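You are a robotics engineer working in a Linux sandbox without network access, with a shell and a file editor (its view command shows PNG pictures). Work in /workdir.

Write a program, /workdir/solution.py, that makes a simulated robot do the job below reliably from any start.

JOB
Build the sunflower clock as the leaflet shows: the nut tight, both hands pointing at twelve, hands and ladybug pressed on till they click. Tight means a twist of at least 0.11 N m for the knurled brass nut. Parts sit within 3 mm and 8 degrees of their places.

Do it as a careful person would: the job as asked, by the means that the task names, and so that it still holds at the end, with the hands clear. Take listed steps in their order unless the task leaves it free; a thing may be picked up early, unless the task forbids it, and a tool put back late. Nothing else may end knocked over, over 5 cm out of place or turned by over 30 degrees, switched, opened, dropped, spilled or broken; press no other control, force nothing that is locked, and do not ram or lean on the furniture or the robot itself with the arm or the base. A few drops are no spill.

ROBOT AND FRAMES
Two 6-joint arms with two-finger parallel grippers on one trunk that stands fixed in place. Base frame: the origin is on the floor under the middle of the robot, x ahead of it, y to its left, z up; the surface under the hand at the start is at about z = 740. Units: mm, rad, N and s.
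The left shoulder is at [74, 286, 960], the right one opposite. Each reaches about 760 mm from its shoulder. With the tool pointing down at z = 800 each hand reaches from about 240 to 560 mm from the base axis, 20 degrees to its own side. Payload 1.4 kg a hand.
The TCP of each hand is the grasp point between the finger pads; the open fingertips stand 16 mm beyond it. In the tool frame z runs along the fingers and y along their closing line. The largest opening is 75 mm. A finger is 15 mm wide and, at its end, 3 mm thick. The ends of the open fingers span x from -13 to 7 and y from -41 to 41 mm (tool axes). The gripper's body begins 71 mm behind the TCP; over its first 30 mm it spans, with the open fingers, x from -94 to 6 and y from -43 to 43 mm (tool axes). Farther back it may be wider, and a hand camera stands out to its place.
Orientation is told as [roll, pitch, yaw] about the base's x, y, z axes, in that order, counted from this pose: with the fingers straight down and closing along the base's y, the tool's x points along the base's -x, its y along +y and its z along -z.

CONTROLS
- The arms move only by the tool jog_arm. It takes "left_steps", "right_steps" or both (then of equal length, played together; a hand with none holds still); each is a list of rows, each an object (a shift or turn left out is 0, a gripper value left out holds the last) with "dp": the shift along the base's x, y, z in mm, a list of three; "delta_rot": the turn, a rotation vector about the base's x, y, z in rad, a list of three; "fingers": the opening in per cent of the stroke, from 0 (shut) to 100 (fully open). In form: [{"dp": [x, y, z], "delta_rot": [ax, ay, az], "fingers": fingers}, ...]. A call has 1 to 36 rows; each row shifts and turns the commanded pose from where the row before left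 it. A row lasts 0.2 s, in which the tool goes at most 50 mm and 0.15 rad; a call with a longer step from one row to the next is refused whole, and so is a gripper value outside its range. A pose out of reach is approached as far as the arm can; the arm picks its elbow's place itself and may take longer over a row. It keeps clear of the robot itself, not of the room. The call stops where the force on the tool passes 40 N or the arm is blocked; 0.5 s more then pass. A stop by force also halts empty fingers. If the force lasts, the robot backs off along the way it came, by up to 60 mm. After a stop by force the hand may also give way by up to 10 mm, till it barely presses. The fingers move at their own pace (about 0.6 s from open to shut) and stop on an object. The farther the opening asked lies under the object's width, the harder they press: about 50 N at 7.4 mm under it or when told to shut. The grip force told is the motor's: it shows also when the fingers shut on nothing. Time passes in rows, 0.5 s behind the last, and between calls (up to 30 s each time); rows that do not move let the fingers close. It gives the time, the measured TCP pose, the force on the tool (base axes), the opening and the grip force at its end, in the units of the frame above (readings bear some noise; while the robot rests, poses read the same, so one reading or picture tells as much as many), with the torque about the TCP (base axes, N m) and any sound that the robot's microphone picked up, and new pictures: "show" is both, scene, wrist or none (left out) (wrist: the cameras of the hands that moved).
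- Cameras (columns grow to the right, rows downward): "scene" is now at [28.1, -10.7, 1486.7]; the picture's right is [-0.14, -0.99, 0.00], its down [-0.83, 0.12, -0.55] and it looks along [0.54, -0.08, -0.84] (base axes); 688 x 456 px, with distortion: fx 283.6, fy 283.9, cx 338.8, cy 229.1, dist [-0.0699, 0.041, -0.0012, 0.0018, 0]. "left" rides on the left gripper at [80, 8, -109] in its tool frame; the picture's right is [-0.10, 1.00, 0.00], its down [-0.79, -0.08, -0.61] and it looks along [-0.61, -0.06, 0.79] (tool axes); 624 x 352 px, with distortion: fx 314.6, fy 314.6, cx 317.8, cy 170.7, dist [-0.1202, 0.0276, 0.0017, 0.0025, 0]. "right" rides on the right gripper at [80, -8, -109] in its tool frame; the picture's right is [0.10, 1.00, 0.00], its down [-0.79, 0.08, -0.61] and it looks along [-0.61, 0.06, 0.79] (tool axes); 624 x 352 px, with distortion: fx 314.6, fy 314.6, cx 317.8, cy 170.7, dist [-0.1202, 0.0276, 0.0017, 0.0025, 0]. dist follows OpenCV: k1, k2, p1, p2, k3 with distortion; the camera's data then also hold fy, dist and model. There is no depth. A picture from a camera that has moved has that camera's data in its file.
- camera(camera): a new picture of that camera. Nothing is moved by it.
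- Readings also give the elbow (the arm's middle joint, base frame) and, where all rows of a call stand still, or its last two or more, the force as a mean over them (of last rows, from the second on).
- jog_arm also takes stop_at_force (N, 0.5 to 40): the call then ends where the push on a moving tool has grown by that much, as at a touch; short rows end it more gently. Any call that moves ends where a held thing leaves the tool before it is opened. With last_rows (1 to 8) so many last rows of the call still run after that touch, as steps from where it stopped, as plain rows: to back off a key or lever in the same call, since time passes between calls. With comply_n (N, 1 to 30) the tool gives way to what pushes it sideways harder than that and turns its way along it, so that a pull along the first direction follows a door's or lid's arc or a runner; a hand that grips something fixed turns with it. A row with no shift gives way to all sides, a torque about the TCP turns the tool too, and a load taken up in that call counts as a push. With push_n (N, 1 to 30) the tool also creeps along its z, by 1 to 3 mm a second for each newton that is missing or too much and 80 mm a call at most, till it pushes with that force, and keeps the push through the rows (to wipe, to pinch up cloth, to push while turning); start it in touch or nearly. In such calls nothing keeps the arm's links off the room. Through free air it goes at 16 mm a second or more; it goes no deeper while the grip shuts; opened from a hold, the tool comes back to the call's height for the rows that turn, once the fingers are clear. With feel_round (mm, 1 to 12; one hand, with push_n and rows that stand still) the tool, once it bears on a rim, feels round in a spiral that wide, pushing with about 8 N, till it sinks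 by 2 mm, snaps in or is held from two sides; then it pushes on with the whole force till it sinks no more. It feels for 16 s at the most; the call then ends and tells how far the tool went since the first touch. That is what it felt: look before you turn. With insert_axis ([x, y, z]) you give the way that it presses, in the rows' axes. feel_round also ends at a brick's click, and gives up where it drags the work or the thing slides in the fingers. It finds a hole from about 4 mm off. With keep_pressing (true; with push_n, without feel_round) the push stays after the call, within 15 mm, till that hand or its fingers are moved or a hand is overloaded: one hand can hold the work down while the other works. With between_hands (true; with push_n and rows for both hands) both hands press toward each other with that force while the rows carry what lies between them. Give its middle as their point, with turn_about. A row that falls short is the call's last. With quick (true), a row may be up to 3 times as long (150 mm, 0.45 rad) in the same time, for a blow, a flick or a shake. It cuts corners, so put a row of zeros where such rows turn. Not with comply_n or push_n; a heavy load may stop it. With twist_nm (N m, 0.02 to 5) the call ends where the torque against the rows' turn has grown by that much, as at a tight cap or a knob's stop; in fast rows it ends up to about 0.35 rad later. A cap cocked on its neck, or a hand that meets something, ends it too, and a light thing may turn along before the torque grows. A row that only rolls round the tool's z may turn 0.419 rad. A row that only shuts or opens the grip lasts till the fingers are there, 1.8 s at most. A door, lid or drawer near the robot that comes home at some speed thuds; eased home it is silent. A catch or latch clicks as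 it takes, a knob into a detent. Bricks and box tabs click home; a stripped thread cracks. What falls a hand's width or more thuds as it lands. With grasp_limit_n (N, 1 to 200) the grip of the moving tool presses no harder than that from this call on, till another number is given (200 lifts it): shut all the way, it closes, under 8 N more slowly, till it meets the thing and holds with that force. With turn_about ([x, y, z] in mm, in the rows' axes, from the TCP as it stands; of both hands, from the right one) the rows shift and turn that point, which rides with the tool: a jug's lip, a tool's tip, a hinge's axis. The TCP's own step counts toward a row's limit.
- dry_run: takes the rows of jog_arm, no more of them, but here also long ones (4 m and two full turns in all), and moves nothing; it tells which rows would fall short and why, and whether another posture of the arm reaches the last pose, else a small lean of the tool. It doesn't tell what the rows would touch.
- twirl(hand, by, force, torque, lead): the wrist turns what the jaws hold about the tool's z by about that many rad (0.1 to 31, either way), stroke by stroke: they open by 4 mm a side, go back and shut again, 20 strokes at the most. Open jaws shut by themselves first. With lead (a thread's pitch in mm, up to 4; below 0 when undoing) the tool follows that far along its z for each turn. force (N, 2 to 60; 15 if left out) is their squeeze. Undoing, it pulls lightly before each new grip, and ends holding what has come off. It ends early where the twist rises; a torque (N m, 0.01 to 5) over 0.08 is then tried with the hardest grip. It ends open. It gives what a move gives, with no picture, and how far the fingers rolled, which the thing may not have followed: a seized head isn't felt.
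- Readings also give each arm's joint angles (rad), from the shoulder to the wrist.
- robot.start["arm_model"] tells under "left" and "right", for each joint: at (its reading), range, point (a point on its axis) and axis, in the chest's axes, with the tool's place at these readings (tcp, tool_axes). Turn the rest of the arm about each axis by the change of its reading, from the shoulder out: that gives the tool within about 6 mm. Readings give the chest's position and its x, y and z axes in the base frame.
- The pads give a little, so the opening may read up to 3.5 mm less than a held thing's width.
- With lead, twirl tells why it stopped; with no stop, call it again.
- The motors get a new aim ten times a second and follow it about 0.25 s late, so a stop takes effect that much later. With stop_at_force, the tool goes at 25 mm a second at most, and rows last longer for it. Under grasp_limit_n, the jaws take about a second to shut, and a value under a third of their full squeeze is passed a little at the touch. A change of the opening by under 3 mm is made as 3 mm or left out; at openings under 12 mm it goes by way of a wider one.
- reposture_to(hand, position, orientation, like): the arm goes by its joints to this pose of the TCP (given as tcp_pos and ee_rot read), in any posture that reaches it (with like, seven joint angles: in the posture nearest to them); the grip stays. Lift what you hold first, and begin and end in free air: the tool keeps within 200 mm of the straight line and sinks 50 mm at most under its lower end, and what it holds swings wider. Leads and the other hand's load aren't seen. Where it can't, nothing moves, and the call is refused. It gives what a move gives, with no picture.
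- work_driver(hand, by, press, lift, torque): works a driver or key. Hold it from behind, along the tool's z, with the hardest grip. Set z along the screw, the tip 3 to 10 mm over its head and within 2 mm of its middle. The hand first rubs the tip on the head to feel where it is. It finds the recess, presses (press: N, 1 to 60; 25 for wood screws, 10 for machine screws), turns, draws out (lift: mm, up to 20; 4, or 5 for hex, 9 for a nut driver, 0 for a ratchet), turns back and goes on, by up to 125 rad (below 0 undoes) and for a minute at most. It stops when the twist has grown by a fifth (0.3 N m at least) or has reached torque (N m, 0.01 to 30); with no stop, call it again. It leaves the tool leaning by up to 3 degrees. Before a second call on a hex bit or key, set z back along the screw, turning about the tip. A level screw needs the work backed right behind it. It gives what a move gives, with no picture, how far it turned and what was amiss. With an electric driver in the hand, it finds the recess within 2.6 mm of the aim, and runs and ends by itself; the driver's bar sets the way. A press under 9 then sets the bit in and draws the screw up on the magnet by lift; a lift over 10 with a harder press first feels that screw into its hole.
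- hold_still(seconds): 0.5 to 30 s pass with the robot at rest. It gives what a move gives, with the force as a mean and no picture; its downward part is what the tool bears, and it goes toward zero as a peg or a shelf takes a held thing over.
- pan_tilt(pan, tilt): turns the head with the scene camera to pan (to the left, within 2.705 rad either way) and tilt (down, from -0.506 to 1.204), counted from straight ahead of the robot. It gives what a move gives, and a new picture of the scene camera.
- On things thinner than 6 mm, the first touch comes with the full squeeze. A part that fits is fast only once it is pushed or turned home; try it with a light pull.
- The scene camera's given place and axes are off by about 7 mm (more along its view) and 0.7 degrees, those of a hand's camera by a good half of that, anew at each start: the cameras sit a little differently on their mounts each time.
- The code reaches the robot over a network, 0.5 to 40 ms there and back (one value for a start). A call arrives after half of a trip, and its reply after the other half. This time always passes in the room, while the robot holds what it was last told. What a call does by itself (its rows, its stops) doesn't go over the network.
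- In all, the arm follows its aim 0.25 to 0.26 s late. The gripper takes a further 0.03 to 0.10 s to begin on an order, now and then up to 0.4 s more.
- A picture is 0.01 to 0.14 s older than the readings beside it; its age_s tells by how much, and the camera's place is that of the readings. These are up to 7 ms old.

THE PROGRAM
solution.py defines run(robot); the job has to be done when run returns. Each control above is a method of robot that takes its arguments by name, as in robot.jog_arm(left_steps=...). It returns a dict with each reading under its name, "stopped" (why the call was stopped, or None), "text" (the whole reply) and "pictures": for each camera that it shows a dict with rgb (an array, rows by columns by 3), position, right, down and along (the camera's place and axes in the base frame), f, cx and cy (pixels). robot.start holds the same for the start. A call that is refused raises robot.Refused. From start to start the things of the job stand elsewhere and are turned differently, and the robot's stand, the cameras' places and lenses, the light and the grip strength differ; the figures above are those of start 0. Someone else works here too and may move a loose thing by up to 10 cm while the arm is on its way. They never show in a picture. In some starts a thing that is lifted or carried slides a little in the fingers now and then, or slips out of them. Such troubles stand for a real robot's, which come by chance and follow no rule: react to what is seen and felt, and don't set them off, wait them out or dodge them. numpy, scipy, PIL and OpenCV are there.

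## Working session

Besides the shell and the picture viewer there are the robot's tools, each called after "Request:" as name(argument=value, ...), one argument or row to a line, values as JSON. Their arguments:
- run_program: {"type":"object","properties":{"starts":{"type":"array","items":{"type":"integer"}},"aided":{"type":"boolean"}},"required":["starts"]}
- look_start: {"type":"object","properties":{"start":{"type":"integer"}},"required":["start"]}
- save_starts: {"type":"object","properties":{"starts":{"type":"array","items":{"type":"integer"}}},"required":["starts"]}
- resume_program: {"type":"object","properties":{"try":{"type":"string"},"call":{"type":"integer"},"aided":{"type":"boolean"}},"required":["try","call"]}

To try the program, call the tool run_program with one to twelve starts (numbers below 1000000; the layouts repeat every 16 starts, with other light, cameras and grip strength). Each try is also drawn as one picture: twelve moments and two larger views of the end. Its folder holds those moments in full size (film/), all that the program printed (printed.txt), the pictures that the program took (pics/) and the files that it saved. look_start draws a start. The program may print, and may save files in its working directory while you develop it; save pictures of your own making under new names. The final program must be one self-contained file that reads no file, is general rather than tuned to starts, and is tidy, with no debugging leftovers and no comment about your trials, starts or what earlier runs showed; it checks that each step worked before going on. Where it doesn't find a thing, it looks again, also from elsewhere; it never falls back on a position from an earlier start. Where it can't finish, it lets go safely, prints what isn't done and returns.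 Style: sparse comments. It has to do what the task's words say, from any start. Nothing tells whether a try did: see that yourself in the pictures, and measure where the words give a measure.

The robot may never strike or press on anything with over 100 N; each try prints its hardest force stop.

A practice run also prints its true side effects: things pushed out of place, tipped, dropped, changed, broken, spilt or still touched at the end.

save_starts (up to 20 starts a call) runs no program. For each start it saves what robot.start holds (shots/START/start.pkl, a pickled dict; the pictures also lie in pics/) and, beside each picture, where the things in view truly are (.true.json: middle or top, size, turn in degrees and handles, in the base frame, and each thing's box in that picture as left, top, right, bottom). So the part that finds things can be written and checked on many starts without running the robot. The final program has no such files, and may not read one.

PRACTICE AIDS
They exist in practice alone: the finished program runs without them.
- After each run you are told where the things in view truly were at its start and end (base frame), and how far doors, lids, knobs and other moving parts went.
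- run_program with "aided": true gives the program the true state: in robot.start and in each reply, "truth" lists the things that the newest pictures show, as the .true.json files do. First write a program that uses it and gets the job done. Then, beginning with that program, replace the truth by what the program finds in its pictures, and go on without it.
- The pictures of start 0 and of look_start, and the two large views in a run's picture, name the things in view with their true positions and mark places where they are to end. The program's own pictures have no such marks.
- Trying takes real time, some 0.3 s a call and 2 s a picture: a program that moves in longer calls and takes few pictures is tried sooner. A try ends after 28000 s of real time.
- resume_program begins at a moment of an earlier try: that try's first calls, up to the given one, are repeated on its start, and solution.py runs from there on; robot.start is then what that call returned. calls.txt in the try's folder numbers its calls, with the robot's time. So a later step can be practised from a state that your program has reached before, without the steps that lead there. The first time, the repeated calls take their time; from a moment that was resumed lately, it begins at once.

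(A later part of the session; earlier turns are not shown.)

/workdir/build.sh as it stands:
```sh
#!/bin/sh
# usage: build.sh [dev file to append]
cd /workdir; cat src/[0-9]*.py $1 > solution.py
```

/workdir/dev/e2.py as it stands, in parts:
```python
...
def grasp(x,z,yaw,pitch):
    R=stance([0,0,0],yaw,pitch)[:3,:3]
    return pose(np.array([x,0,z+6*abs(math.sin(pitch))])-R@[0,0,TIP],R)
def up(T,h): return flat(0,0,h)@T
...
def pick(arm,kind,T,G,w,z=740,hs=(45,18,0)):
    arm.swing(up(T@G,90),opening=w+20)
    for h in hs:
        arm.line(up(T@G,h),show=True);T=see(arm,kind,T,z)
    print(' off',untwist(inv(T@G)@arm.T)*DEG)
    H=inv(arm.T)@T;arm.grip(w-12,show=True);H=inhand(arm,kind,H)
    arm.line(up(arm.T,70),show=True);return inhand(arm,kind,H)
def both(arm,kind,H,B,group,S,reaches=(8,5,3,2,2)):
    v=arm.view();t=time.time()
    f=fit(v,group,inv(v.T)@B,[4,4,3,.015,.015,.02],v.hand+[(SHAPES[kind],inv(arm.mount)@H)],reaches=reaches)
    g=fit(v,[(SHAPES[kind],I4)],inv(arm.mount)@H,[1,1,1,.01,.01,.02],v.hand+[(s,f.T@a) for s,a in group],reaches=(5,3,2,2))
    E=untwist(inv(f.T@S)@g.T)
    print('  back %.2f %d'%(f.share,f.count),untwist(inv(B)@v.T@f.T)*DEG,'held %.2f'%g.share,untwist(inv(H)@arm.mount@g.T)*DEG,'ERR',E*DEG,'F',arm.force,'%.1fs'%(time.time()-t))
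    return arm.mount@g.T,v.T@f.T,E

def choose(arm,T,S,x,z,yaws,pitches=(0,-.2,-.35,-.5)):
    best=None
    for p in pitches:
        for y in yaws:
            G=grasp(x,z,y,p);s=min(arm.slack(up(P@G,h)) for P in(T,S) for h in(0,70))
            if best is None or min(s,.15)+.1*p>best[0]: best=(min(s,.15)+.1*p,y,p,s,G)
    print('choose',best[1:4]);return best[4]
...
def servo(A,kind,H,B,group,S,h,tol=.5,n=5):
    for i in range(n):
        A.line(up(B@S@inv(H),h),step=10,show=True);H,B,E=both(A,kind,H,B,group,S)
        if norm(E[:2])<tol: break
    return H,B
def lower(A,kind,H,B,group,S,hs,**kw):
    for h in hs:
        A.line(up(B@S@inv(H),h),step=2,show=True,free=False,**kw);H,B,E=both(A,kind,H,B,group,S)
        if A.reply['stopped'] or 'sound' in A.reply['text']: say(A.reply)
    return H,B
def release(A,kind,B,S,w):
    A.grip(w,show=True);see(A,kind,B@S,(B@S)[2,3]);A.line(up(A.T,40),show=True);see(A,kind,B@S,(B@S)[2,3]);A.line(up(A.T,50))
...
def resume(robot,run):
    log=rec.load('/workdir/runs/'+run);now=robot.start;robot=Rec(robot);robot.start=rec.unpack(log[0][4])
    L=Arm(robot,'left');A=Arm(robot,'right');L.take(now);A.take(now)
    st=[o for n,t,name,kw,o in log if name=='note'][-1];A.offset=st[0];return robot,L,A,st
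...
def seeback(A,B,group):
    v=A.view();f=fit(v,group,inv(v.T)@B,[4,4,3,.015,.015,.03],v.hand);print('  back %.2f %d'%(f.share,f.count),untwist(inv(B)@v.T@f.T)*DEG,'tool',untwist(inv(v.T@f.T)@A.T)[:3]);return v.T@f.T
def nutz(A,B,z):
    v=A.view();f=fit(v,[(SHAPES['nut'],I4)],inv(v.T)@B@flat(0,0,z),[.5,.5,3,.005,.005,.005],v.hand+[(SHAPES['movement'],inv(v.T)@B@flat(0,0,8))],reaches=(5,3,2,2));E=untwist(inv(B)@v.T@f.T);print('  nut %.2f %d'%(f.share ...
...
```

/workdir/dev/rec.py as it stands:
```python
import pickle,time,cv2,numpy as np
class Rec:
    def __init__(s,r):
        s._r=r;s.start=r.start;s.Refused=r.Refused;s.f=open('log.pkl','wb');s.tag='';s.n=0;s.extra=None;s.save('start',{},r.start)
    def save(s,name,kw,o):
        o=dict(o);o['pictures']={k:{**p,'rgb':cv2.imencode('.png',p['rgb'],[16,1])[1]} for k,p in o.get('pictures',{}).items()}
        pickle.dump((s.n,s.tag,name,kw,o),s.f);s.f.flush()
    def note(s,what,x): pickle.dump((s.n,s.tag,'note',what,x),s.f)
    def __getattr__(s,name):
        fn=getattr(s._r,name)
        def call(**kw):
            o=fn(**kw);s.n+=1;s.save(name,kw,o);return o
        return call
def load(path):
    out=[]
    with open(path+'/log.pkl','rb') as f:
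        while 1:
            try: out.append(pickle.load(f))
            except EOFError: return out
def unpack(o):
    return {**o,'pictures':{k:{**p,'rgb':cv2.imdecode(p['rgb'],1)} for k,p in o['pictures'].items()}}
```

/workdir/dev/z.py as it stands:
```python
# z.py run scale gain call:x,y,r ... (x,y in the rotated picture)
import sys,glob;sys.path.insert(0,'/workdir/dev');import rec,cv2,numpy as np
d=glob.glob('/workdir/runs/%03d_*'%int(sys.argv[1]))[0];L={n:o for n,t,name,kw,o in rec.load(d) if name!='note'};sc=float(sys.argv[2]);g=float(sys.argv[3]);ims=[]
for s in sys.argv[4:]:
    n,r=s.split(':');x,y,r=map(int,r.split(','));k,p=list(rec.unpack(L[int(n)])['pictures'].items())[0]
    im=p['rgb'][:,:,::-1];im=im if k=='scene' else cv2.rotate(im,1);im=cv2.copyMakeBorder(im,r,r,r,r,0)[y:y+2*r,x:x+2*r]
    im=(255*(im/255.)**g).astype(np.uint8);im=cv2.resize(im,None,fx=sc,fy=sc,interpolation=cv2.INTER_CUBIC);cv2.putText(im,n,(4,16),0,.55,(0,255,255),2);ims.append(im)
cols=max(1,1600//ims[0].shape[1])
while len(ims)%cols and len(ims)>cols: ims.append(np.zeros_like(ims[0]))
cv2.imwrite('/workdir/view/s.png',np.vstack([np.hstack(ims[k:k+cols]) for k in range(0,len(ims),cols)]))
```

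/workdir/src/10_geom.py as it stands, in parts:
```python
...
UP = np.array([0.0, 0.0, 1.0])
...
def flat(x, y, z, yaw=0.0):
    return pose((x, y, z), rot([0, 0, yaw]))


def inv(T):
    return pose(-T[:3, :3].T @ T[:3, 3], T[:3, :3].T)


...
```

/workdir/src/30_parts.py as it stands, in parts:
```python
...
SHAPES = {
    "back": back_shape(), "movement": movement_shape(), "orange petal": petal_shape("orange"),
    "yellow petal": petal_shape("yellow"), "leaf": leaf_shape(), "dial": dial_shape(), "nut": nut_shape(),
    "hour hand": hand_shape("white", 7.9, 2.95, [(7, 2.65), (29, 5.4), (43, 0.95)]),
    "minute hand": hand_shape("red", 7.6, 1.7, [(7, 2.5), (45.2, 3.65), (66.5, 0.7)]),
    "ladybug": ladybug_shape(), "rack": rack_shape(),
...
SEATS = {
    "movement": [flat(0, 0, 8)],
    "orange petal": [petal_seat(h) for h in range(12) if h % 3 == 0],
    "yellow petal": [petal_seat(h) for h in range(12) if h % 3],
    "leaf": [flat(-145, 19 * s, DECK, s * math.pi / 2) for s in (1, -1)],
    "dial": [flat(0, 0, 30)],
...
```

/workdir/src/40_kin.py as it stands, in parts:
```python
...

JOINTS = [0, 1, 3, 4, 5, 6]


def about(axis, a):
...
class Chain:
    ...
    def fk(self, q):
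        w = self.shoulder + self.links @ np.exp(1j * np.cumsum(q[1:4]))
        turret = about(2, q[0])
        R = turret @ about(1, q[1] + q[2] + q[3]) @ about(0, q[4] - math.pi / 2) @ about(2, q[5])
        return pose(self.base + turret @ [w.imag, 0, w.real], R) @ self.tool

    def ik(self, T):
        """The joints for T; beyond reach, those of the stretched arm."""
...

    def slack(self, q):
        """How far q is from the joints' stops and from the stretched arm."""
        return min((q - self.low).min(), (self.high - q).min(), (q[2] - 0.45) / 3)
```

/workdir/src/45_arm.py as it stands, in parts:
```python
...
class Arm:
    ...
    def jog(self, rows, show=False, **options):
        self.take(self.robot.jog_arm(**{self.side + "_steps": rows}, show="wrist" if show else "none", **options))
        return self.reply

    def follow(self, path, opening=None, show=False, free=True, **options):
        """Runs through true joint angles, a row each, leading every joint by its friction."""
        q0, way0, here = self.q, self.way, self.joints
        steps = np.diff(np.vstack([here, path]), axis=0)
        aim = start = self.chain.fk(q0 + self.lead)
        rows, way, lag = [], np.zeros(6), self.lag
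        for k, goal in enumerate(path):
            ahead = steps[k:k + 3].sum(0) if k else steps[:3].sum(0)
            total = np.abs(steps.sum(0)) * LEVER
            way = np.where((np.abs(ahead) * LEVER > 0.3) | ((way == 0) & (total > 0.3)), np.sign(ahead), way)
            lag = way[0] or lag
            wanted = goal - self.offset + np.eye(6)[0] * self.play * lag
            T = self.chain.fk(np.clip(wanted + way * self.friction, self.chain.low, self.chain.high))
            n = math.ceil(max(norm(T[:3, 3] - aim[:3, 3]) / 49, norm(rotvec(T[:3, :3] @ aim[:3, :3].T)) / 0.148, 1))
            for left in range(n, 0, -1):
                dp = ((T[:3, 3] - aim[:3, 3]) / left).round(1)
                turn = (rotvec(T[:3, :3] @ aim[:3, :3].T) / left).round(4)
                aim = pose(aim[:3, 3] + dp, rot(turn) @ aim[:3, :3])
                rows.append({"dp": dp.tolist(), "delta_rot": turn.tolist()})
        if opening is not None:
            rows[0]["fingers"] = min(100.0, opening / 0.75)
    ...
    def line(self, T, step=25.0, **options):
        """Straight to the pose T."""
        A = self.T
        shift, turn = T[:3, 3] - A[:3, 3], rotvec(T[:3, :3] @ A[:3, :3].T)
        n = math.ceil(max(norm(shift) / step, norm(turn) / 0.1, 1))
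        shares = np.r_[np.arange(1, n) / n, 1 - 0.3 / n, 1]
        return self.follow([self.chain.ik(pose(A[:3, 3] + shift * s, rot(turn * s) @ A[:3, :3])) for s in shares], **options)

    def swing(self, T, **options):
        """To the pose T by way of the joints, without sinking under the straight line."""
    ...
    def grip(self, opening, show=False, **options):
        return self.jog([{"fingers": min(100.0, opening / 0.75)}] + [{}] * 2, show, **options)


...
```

View /workdir/view/a.png

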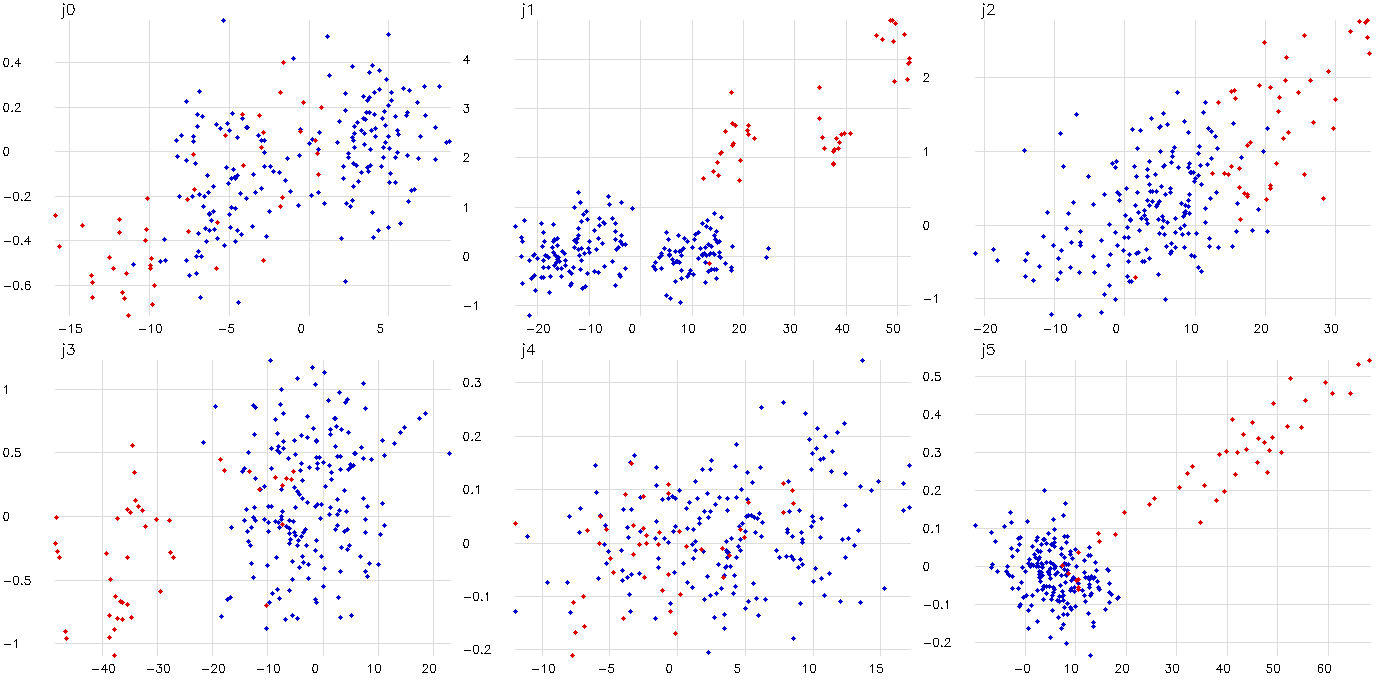

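```bash
cd /workdir; python - <<'EOF'
s=open('src/40_kin.py').read()
s=s.replace('''    def slack(self, q):''','''    def flex(self, q, force):
        """How far the motors' aim must lead for the tool to push with this force."""
        p = self.fk(q)[:3, 3]
        return np.array([(self.fk(q + d)[:3, 3] - p) @ force for d in np.eye(6) * 1e-3]) / STIFFNESS

    def slack(self, q):''').replace('''JOINTS = [0, 1, 3, 4, 5, 6]
''','''JOINTS = [0, 1, 3, 4, 5, 6]
STIFFNESS = np.array([80.0, 80.0, 80.0, 10.0, 10.0, 10.0])
''')
open('src/40_kin.py','w').write(s)
s=open('src/45_arm.py').read()
s=s.replace('''    def follow(self, path, opening=None, show=False, free=True, **options):''','''    def follow(self, path, opening=None, show=False, free=True, push=0.0, **options):''')
s=s.replace('''            T = self.chain.fk(np.clip(wanted + way * self.friction, self.chain.low, self.chain.high))''','''            lead = way * self.friction + (self.chain.flex(goal, -UP * pushes[k]) if pushes[k] else 0)
            T = self.chain.fk(np.clip(wanted + lead, self.chain.low, self.chain.high))''')
s=s.replace('''        rows, way, lag = [], np.zeros(6), self.lag
''','''        rows, way, lag, pushes = [], np.zeros(6), self.lag, np.broadcast_to(push, len(path))
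''')
open('src/45_arm.py','w').write(s)
EOF
cat >> dev/x.py <<'EOF'
BASE=None
def extra(r): return {k:v for k,v in r.items() if not any(k.startswith(w) for w in('left_','right_','chest','head','pictures','truth','text','stopped')) and k!='t' and 'allow' not in k}
def pressing(A,kind,H,B,group,S,forces):
    f0=0
    for f in forces:
        T=A.T;E=inv(B@S)@T@H;goal=B@S@flat(0,0,max(0,E[2,3]-2))@inv(H)
        A.follow([A.chain.ik(goal)]*6,free=False,push=np.r_[np.linspace(f0,f,5)[1:],f,f],show=True);f0=f
        print(' press',f,extra(A.reply),A.reply['stopped'],'M',A.reply['right_moment']);H,B,E=both(A,kind,H,B,group,S)
    A.follow([A.chain.ik(B@S@flat(0,0,E[2])@inv(H))]*4,free=False,push=np.linspace(f0,0,5)[1:],show=True);H,B,E=both(A,kind,H,B,group,S)
    return H,B
EOF
cat dev/x.py > dev/e2.py; cat >> dev/e2.py <<'EOF'
def run(robot):
    robot,L,A,(_,H,B,_)=resume(robot,'012_start4');kind='nut';B=flat(423,-49,740,math.radians(2));rad=math.radians
    group=[(SHAPES['back'],I4),(SHAPES['movement'],SEATS['movement'][0]),(SHAPES['dial'],flat(0,0,31)),(SHAPES['leaf'],SEATS['leaf'][1])]
    A.jog([{'dp':[0,0,4]}]*3+[{'delta_rot':[0,0,.03]}]);A.grip(40);A.line(up(A.T,40),show=True);B=seeback(A,B,group);nutz(A,B,46);A.line(up(A.T,30))
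    group.append((SHAPES['nut'],flat(0,0,46)));R=flat(315,-351,740,rad(-85))
    for kind,T,top in(('hour hand',R@flat(0,0,18),9.5),('minute hand',R@flat(0,42,18),7.5)):
        robot.tag=kind;S=SEATS[kind][0];G=grasp(0,1.5,0,0)
        H=pick(A,kind,T,G,16,758);A.line(up(A.T,30));A.swing(up(B@S@inv(H),60))
        H,B=servo(A,kind,H,B,group,S,28,2,2);H,B=servo(A,kind,H,B,group,S,top+3,.7);H,B=lower(A,kind,H,B,group,S,(top-2,))
        H,B=pressing(A,kind,H,B,group,S,(2,4,7,10,14,18,23));release(A,kind,B,S,30);group.append((SHAPES[kind],S))
    robot.tag=kind='ladybug';T=flat(555,-98,740,rad(185));S=SEATS[kind][0]@flat(0,0,0,rad(250));G=choose(A,T,B@S,0,1.5,[math.pi],(0,-.2,-.3))
    H=pick(A,kind,T,G,21);A.line(up(A.T,30));A.swing(up(B@S@inv(H),90));top=7.5
    H,B=servo(A,kind,H,B,group,S,28,2,2);H,B=servo(A,kind,H,B,group,S,top+3,.7);H,B=lower(A,kind,H,B,group,S,(top-2,))
    H,B=pressing(A,kind,H,B,group,S,(2,4,7,10,14,18,23));release(A,kind,B,S,34)
EOF
./build.sh dev/e2.py
```

```text
(no output)
```

Request:
resume_program(
  try="runs/015_start4",
  call=211,
  aided=true,
)

```text
start 4: the program ran to its end; ended at 507 s after 75 calls; force stops 0; side effects: none; picture: runs/016_start4/film.png
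truly, at the start (base frame, mm): green clock back middle [377.0, -47.0, 758.0], turned -88.0 degrees; black clock movement middle [440.0, -216.0, 772.0], turned -123.0 degrees; orange petal middle [254.0, 196.0, 747.0], turned -89.0 degrees; yellow petal middle [380.0, 326.0, 747.0], turned 63.0 degrees; yellow petal middle [483.0, 350.0, 747.0], turned -170.0 degrees; orange petal middle [287.0, 393.0, 747.0], turned -110.0 degrees; yellow petal middle [312.0, 303.0, 747.0], turned 101.0 degrees; yellow petal middle [324.0, 495.0, 747.0], turned 34.0 degrees; orange petal middle [389.0, 104.0, 747.0], turned 30.0 degrees; yellow petal middle [558.0, 475.0, 747.0], turned 78.0 degrees; orange petal middle [509.0, 241.0, 747.0], turned -131.0 degrees; yellow petal middle [364.0, 215.0, 747.0], turned 22.0 degrees; yellow petal middle [561.0, 154.0, 747.0], turned 20.0 degrees; brown clock dial middle [521.0, -382.0, 771.0], turned -91.0 degrees; green leaf middle [266.0, -247.0, 747.0], turned 80.0 degrees; green leaf middle [357.0, -190.0, 747.0], turned -94.0 degrees
truly, at the end (base frame, mm): green clock back middle [375.0, -49.0, 758.0], turned -89.0 degrees; black clock movement middle [424.0, -48.0, 780.0], turned -89.0 degrees; orange petal middle [254.0, 196.0, 747.0], turned -89.0 degrees; yellow petal middle [380.0, 326.0, 747.0], turned 63.0 degrees; yellow petal middle [483.0, 350.0, 747.0], turned -170.0 degrees; orange petal middle [287.0, 393.0, 747.0], turned -110.0 degrees; yellow petal middle [312.0, 303.0, 747.0], turned 101.0 degrees; yellow petal middle [324.0, 495.0, 747.0], turned 34.0 degrees; orange petal middle [389.0, 104.0, 747.0], turned 30.0 degrees; yellow petal middle [658.0, 288.0, 747.0], turned 22.0 degrees; yellow petal middle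 [558.0, 475.0, 747.0], turned 78.0 degrees; orange petal middle [509.0, 241.0, 747.0], turned -131.0 degrees; yellow petal middle [364.0, 215.0, 747.0], turned 22.0 degrees; yellow petal middle [561.0, 154.0, 747.0], turned 20.0 degrees; brown clock dial middle [424.0, -48.0, 778.0], turned -87.0 degrees; green leaf middle [280.0, -94.0, 762.0], turned -89.0 degrees
0.32 -0.02 -0.42  0.16 -0.14 -0.5 ] w 19.9 F [ 0.3 -0.4 -1.4]
  back 0.53 237 [ 2.27  1.33 -0.79  1.   -0.56 -0.09] held 0.50 [ 0.22  0.15  0.04 -0.02  0.02 -0.08] ERR [ 2.55 -4.44 31.57 -0.44 -1.67  0.26] F [-0.6  0.1  0.6] 0.3s
  back 0.51 230 [-0.34  0.76 -0.02  0.04 -0.07  0.05] held 0.49 [ 0.02 -0.02  0.03 -0.02 -0.   -0.06] ERR [ 1.56  1.42 27.59  0.05 -0.22 -0.37] F [-0.5  1.2 -0.6] 0.2s
  back 0.55 209 [ 0.05  0.12  0.05  0.05  0.05 -0.03] held 0.47 [-0.1  -0.14 -0.03  0.   -0.01 -0.02] ERR [-0.59  0.15 11.56  0.21  0.43 -0.22] F [-1.1 -0.6  0.6] 0.2s
  back 0.54 195 [-0.26 -0.09 -0.15 -0.09 -0.08  0.1 ] held 0.51 [ 0.09  0.02 -0.12 -0.    0.01 -0.01] ERR [ 0.92 -0.47  6.32 -0.16 -0.08 -0.22] F [-2.2 -1.4  4.1] 0.3s
 press 2 {} None M [0.0, -0.02, 0.0]
  back 0.54 196 [ 0.06 -0.5  -0.24 -0.06 -0.   -0.13] held 0.49 [-0.11  0.01 -0.06 -0.    0.01  0.  ] ERR [ 1.03 -0.44  6.31 -0.13 -0.02 -0.2 ] F [-1.11 -0.99  5.83] 0.3s
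 press 4 {} None M [0.0, 0.04, 0.0]
  back 0.54 197 [-0.1  -0.06 -0.07 -0.05  0.    0.07] held 0.49 [-0.03 -0.03 -0.06  0.    0.    0.05] ERR [ 0.81 -0.49  6.23 -0.14  0.03 -0.18] F [-0.49 -0.64  9.46] 0.3s
 press 7 {} None M [0.04, 0.01, 0.02]
  back 0.53 190 [-0.25  0.01 -0.58 -0.03  0.14  0.09] held 0.51 [-0.04  0.03 -0.02 -0.01  0.01 -0.01] ERR [ 0.73 -0.53  6.17 -0.13 -0.11 -0.23] F [-1.01 -1.37 10.03] 0.2s
 press 10 {} None M [0.05, 0.01, 0.02]
  back 0.54 195 [-0.41 -0.17 -0.27  0.02  0.01 -0.04] held 0.49 [-0.04 -0.03 -0.04  0.01  0.01 -0.  ] ERR [ 0.68 -0.5   6.08 -0.16 -0.06 -0.24] F [-1.04 -1.09 14.8 ] 0.3s
 press 14 {} None M [0.06, 0.02, -0.02]
  back 0.54 195 [-0.35  0.15 -0.64 -0.04  0.04  0.01] held 0.48 [-0.05  0.02 -0.03  0.    0.01 -0.  ] ERR [ 0.82 -0.5   6.19 -0.25 -0.01 -0.15] F [-1.06 -0.73 20.13] 0.3s
 press 18 {} None M [0.11, 0.04, 0.01]
  back 0.54 195 [ 0.16 -0.61 -0.11 -0.2   0.01 -0.  ] held 0.48 [ 0.01 -0.02  0.14 -0.    0.02 -0.06] ERR [ 0.9  -0.51  6.2  -0.19  0.1  -0.15] F [-0.99 -1.74 22.68] 0.3s
 press 23 {} None M [-0.06, 0.03, -0.01]
  back 0.54 183 [-0.9  -0.76 -0.67 -0.11  0.1  -0.11] held 0.17 [ 0.21  0.25 -0.38 -0.    0.01 -0.  ] ERR [ 3.26 -0.39 -0.58 -0.05 -0.79  0.19] F [ 0.63  0.14 21.37] 0.3s
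  back 0.51 176 [ 1.65  2.18  2.49  0.45 -0.23  0.04] held 0.13 [-0.04  0.01 -0.01  0.01  0.    0.  ] ERR [ 2.79 -0.35 -0.81 -0.03 -0.37 -0.17] F [-1.3  0.1  0.8] 0.3s
 see ladybug 0.55 30 [ 0.76 -0.04  2.14 -0.01  0.    0.48] z 2.1
 see ladybug 0.53 28 [-1.95  0.14 -1.53  0.    0.02 -3.13] z -1.5
```

```bash
cd /workdir; cat runs/016_start4/printed.txt | sed 's/held \(....\) \[[^]]*\]/held \1/; s/back \(.... [0-9]*\) \[[^]]*\]/back \1/' | cut -c1-200
```

```text
  back 0.78 131 tool [  1.61  -3.03 100.76]
  nut 0.69 59 [-0.17  0.09 47.46]
 see hour hand 0.91 87 [-3.88  2.12  1.69 -0.03 -0.08  0.51] z 1.7
 see hour hand 0.92 82 [-0.02 -0.26  0.08 -0.05 -0.04 -0.04] z 1.8
 see hour hand 0.68 57 [-0.32  0.36 -0.57 -0.03  0.09 -0.06] z 1.2
 off [ 0.81 -0.51 -0.73 -0.09 -0.02 -0.43]
 hand 0.63 42 [ 1.47 -0.7   1.54  0.12 -0.27  2.34] w 14.7 F [-1.16 -0.09  0.97]
 hand 0.13 9 [-0.43 -0.45 -0.21  0.06  0.   -0.14] w 14.7 F [ 0.4  0.5 -1.3]
  back 0.73 156 held 0.59 ERR [-1.11 -0.38 27.93  0.31 -0.12  0.62] F [0.6 0.  1. ] 0.2s
  back 0.76 147 held 0.59 ERR [-0.14 -0.1  16.35  0.06 -0.28  0.28] F [0.3 0.1 1.2] 0.1s
  back 0.75 134 held 0.60 ERR [-1.   -0.2  11.61 -0.02 -0.03  0.08] F [-1.5 -0.8  2.3] 0.2s
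 press 2 {} None M [-0.03, 0.01, 0.0]
  back 0.72 129 held 0.60 ERR [-1.24  0.1  11.41  0.34  0.41 -0.23] F [-0.02  0.75  3.44] 0.1s
 press 4 {} None M [0.05, -0.01, 0.0]
  back 0.74 122 held 0.51 ERR [-1.49  0.17  4.85  0.19  0.55  0.14] F [1.74 1.05 5.36] 0.1s
 press 7 {} None M [0.01, 0.05, 0.01]
  back 0.74 122 held 0.52 ERR [-1.45  0.24  4.93  0.37  0.18  0.34] F [-0.58  0.07  6.05] 0.1s
 press 10 {} None M [0.04, 0.0, 0.02]
  back 0.75 122 held 0.52 ERR [-1.48  0.32  4.86  0.15  0.3   0.06] F [-0.66 -0.27 11.35] 0.2s
 press 14 {'heard': 'snap'} None M [0.05, -0.13, -0.01]
  back 0.74 123 held 0.52 ERR [-1.59  0.37  3.98  0.16  0.63  0.17] F [ 1.29  0.86 17.22] 0.2s
 press 18 {} None M [0.03, 0.02, 0.02]
  back 0.74 122 held 0.51 ERR [-1.67  0.25  4.03  0.47  0.28  0.2 ] F [-1.04 -0.31 18.02] 0.2s
 press 23 {} None M [0.06, -0.05, 0.0]
  back 0.75 123 held 0.49 ERR [-1.66  0.28  4.02  0.4   0.39  0.14] F [-0.75 -0.65 24.95] 0.1s
  back 0.75 123 held 0.54 ERR [-1.71  0.35  4.06  0.35  0.57  0.05] F [0.7 0.7 5. ] 0.2s
 see hour hand 0.50 40 [-0.93  0.18  2.2  -0.   -0.07  0.13] z 2.2
 see hour hand 0.87 80 [-1.6   0.17  4.42 -0.03 -0.13  0.38] z 4.4
 see minute hand 0.95 112 [-3.5   3.18  0.72 -0.01 -0.02  0.61] z 0.7
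 see minute hand 1.00 107 [-0.31  0.23 -0.04 -0.01 -0.07 -0.18] z 0.7
 see minute hand 0.96 95 [-0.38  0.13 -0.27  0.01 -0.09 -0.  ] z 0.4
 off [ 0.8   0.44 -0.13  0.06  0.06 -0.35]
 hand 0.82 69 [ 0.87  0.35  1.03  0.24 -0.25  0.46] w 14.7 F [ 0.12 -0.35  0.57]
 hand 0.83 68 [ 0.33  0.05 -0.36  0.28 -0.04 -0.03] w 14.7 F [ 0.3 -0.8 -0.6]
  back 0.76 192 held 0.85 ERR [ 1.14  1.44 29.45  0.6  -0.88 -0.32] F [-0.8 -1.7 -0.2] 0.2s
  back 0.75 152 held 0.85 ERR [-0.61  0.36 10.16  0.04 -0.2   0.48] F [0.1 0.6 0.5] 0.2s
  back 0.79 160 held 0.82 ERR [-0.71 -3.24  9.08 -0.03  0.55 -0.94] F [-1.8 -0.5  0.3] 0.2s
  back 0.78 157 held 0.83 ERR [-1.65  1.55 10.35  0.07  0.08  0.89] F [-1.7 -0.5  0. ] 0.2s
  back 0.73 151 held 0.84 ERR [ 0.22  0.75 10.78  0.18 -0.13  0.83] F [-0.3  0.5 -0.5] 0.2s
  back 0.74 153 held 0.86 ERR [ 1.06 -1.54 10.66  0.08  0.02 -0.37] F [2.7 2.6 0. ] 0.1s
  back 0.76 153 held 0.82 ERR [ 0.9  -1.44  9.2   0.14 -0.03 -0.57] F [0.5 0.  2.9] 0.2s
 press 2 {} None M [0.0, -0.04, -0.02]
  back 0.76 155 held 0.82 ERR [ 0.83 -1.26  9.26 -0.25 -0.23 -0.23] F [-0.55 -1.08  3.63] 0.2s
 press 4 {} None M [-0.04, 0.03, -0.02]
  back 0.74 150 held 0.83 ERR [ 0.77 -1.23  9.36 -0.2  -0.24 -0.15] F [2.21 0.6  6.18] 0.2s
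 press 7 {} None M [0.01, 0.04, -0.01]
  back 0.76 155 held 0.83 ERR [ 0.78 -1.23  9.4  -0.19 -0.24 -0.19] F [-0.51 -1.62  8.73] 0.2s
 press 10 {} None M [-0.03, -0.02, -0.04]
  back 0.76 155 held 0.83 ERR [ 0.76 -1.25  9.44 -0.25 -0.2  -0.08] F [ 1.69  0.03 12.93] 0.2s
 press 14 {} None M [0.01, -0.01, 0.02]
  back 0.76 155 held 0.83 ERR [ 0.75 -1.21  9.4  -0.18 -0.39 -0.09] F [ 1.27  0.12 16.03] 0.2s
 press 18 {} None M [0.06, -0.05, -0.01]
  back 0.76 154 held 0.84 ERR [ 0.76 -1.24  9.42 -0.24 -0.23  0.01] F [-0.99 -1.21 19.52] 0.2s
 press 23 {} None M [0.02, -0.07, 0.02]
  back 0.75 154 held 0.82 ERR [ 0.7  -1.16  9.48 -0.24 -0.3  -0.01] F [ 0.49 -0.46 24.01] 0.2s
  back 0.75 152 held 0.82 ERR [ 0.72 -1.23  9.49 -0.16 -0.24  0.12] F [2.5 1.  2.1] 0.2s
 see minute hand 0.05 4 [-1.21 -0.82 -0.21  0.   -0.    0.  ] z -0.2
 see minute hand 0.03 4 [-1.01 -1.21 -0.08  0.   -0.    0.  ] z -0.1
choose (3.141592653589793, -0.3, np.float64(0.1224538308163467))
 see ladybug 0.70 37 [ 0.84 -1.19 -3.39 -0.01  0.02 -0.64] z -3.4
 see ladybug 0.64 34 [-0.57 -0.35  0.44 -0.01  0.02  1.96] z -2.9
 see ladybug 0.58 31 [ 0.78 -0.5   0.47 -0.03  0.    0.35] z -2.5
 off [-1.89  0.72 -1.29  0.04  0.09  0.35]
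 hand 0.44 19 [ 0.78 -1.04 -0.34  0.01  0.05 -0.23] w 19.9 F [0.05 0.57 2.75]
 hand 0.51 21 [-0.32 -0.02 -0.42  0.16 -0.14 -0.5 ] w 19.9 F [ 0.3 -0.4 -1.4]
  back 0.53 237 held 0.50 ERR [ 2.55 -4.44 31.57 -0.44 -1.67  0.26] F [-0.6  0.1  0.6] 0.3s
  back 0.51 230 held 0.49 ERR [ 1.56  1.42 27.59  0.05 -0.22 -0.37] F [-0.5  1.2 -0.6] 0.2s
  back 0.55 209 held 0.47 ERR [-0.59  0.15 11.56  0.21  0.43 -0.22] F [-1.1 -0.6  0.6] 0.2s
  back 0.54 195 held 0.51 ERR [ 0.92 -0.47  6.32 -0.16 -0.08 -0.22] F [-2.2 -1.4  4.1] 0.3s
 press 2 {} None M [0.0, -0.02, 0.0]
  back 0.54 196 held 0.49 ERR [ 1.03 -0.44  6.31 -0.13 -0.02 -0.2 ] F [-1.11 -0.99  5.83] 0.3s
 press 4 {} None M [0.0, 0.04, 0.0]
  back 0.54 197 held 0.49 ERR [ 0.81 -0.49  6.23 -0.14  0.03 -0.18] F [-0.49 -0.64  9.46] 0.3s
 press 7 {} None M [0.04, 0.01, 0.02]
  back 0.53 190 held 0.51 ERR [ 0.73 -0.53  6.17 -0.13 -0.11 -0.23] F [-1.01 -1.37 10.03] 0.2s
 press 10 {} None M [0.05, 0.01, 0.02]
  back 0.54 195 held 0.49 ERR [ 0.68 -0.5   6.08 -0.16 -0.06 -0.24] F [-1.04 -1.09 14.8 ] 0.3s
 press 14 {} None M [0.06, 0.02, -0.02]
  back 0.54 195 held 0.48 ERR [ 0.82 -0.5   6.19 -0.25 -0.01 -0.15] F [-1.06 -0.73 20.13] 0.3s
 press 18 {} None M [0.11, 0.04, 0.01]
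  back 0.54 195 held 0.48 ERR [ 0.9  -0.51  6.2  -0.19  0.1  -0.15] F [-0.99 -1.74 22.68] 0.3s
 press 23 {} None M [-0.06, 0.03, -0.01]
  back 0.54 183 held 0.17 ERR [ 3.26 -0.39 -0.58 -0.05 -0.79  0.19] F [ 0.63  0.14 21.37] 0.3s
  back 0.51 176 held 0.13 ERR [ 2.79 -0.35 -0.81 -0.03 -0.37 -0.17] F [-1.3  0.1  0.8] 0.3s
 see ladybug 0.55 30 [ 0.76 -0.04  2.14 -0.01  0.    0.48] z 2.1
 see ladybug 0.53 28 [-1.95  0.14 -1.53  0.    0.02 -3.13] z -1.5
```

```bash
cd /workdir; python - <<'EOF'
import sys;sys.path.insert(0,'dev');import rec
L=rec.load('runs/016_start4')
print([(n,t[:3]) for n,t,name,kw,o in L if o['pictures']])
EOF
python dev/z.py 16 2.6 0.7 9:300,215,75 10:300,215,75 15:300,215,75 16:300,215,75 23:300,215,75 25:300,250,75 47:300,215,75 51:300,260,75 57:300,215,75 63:300,215,75 70:300,215,75 74:300,250,75
```

```text
[(0, ''), (3, ''), (6, 'hou'), (7, 'hou'), (8, 'hou'), (9, 'hou'), (10, 'hou'), (13, 'hou'), (14, 'hou'), (15, 'hou'), (16, 'hou'), (17, 'hou'), (18, 'hou'), (19, 'hou'), (20, 'hou'), (21, 'hou'), (22, 'hou'), (23, 'hou'), (24, 'hou'), (25, 'hou'), (28, 'min'), (29, 'min'), (30, 'min'), (31, 'min'), (32, 'min'), (35, 'min'), (36, 'min'), (37, 'min'), (38, 'min'), (39, 'min'), (40, 'min'), (41, 'min'), (42, 'min'), (43, 'min'), (44, 'min'), (45, 'min'), (46, 'min'), (47, 'min'), (48, 'min'), (49, 'min'), (50, 'min'), (51, 'min'), (54, 'lad'), (55, 'lad'), (56, 'lad'), (57, 'lad'), (58, 'lad'), (61, 'lad'), (62, 'lad'), (63, 'lad'), (64, 'lad'), (65, 'lad'), (66, 'lad'), (67, 'lad'), (68, 'lad'), (69, 'lad'), (70, 'lad'), (71, 'lad'), (72, 'lad'), (73, 'lad'), (74, 'lad')]
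```

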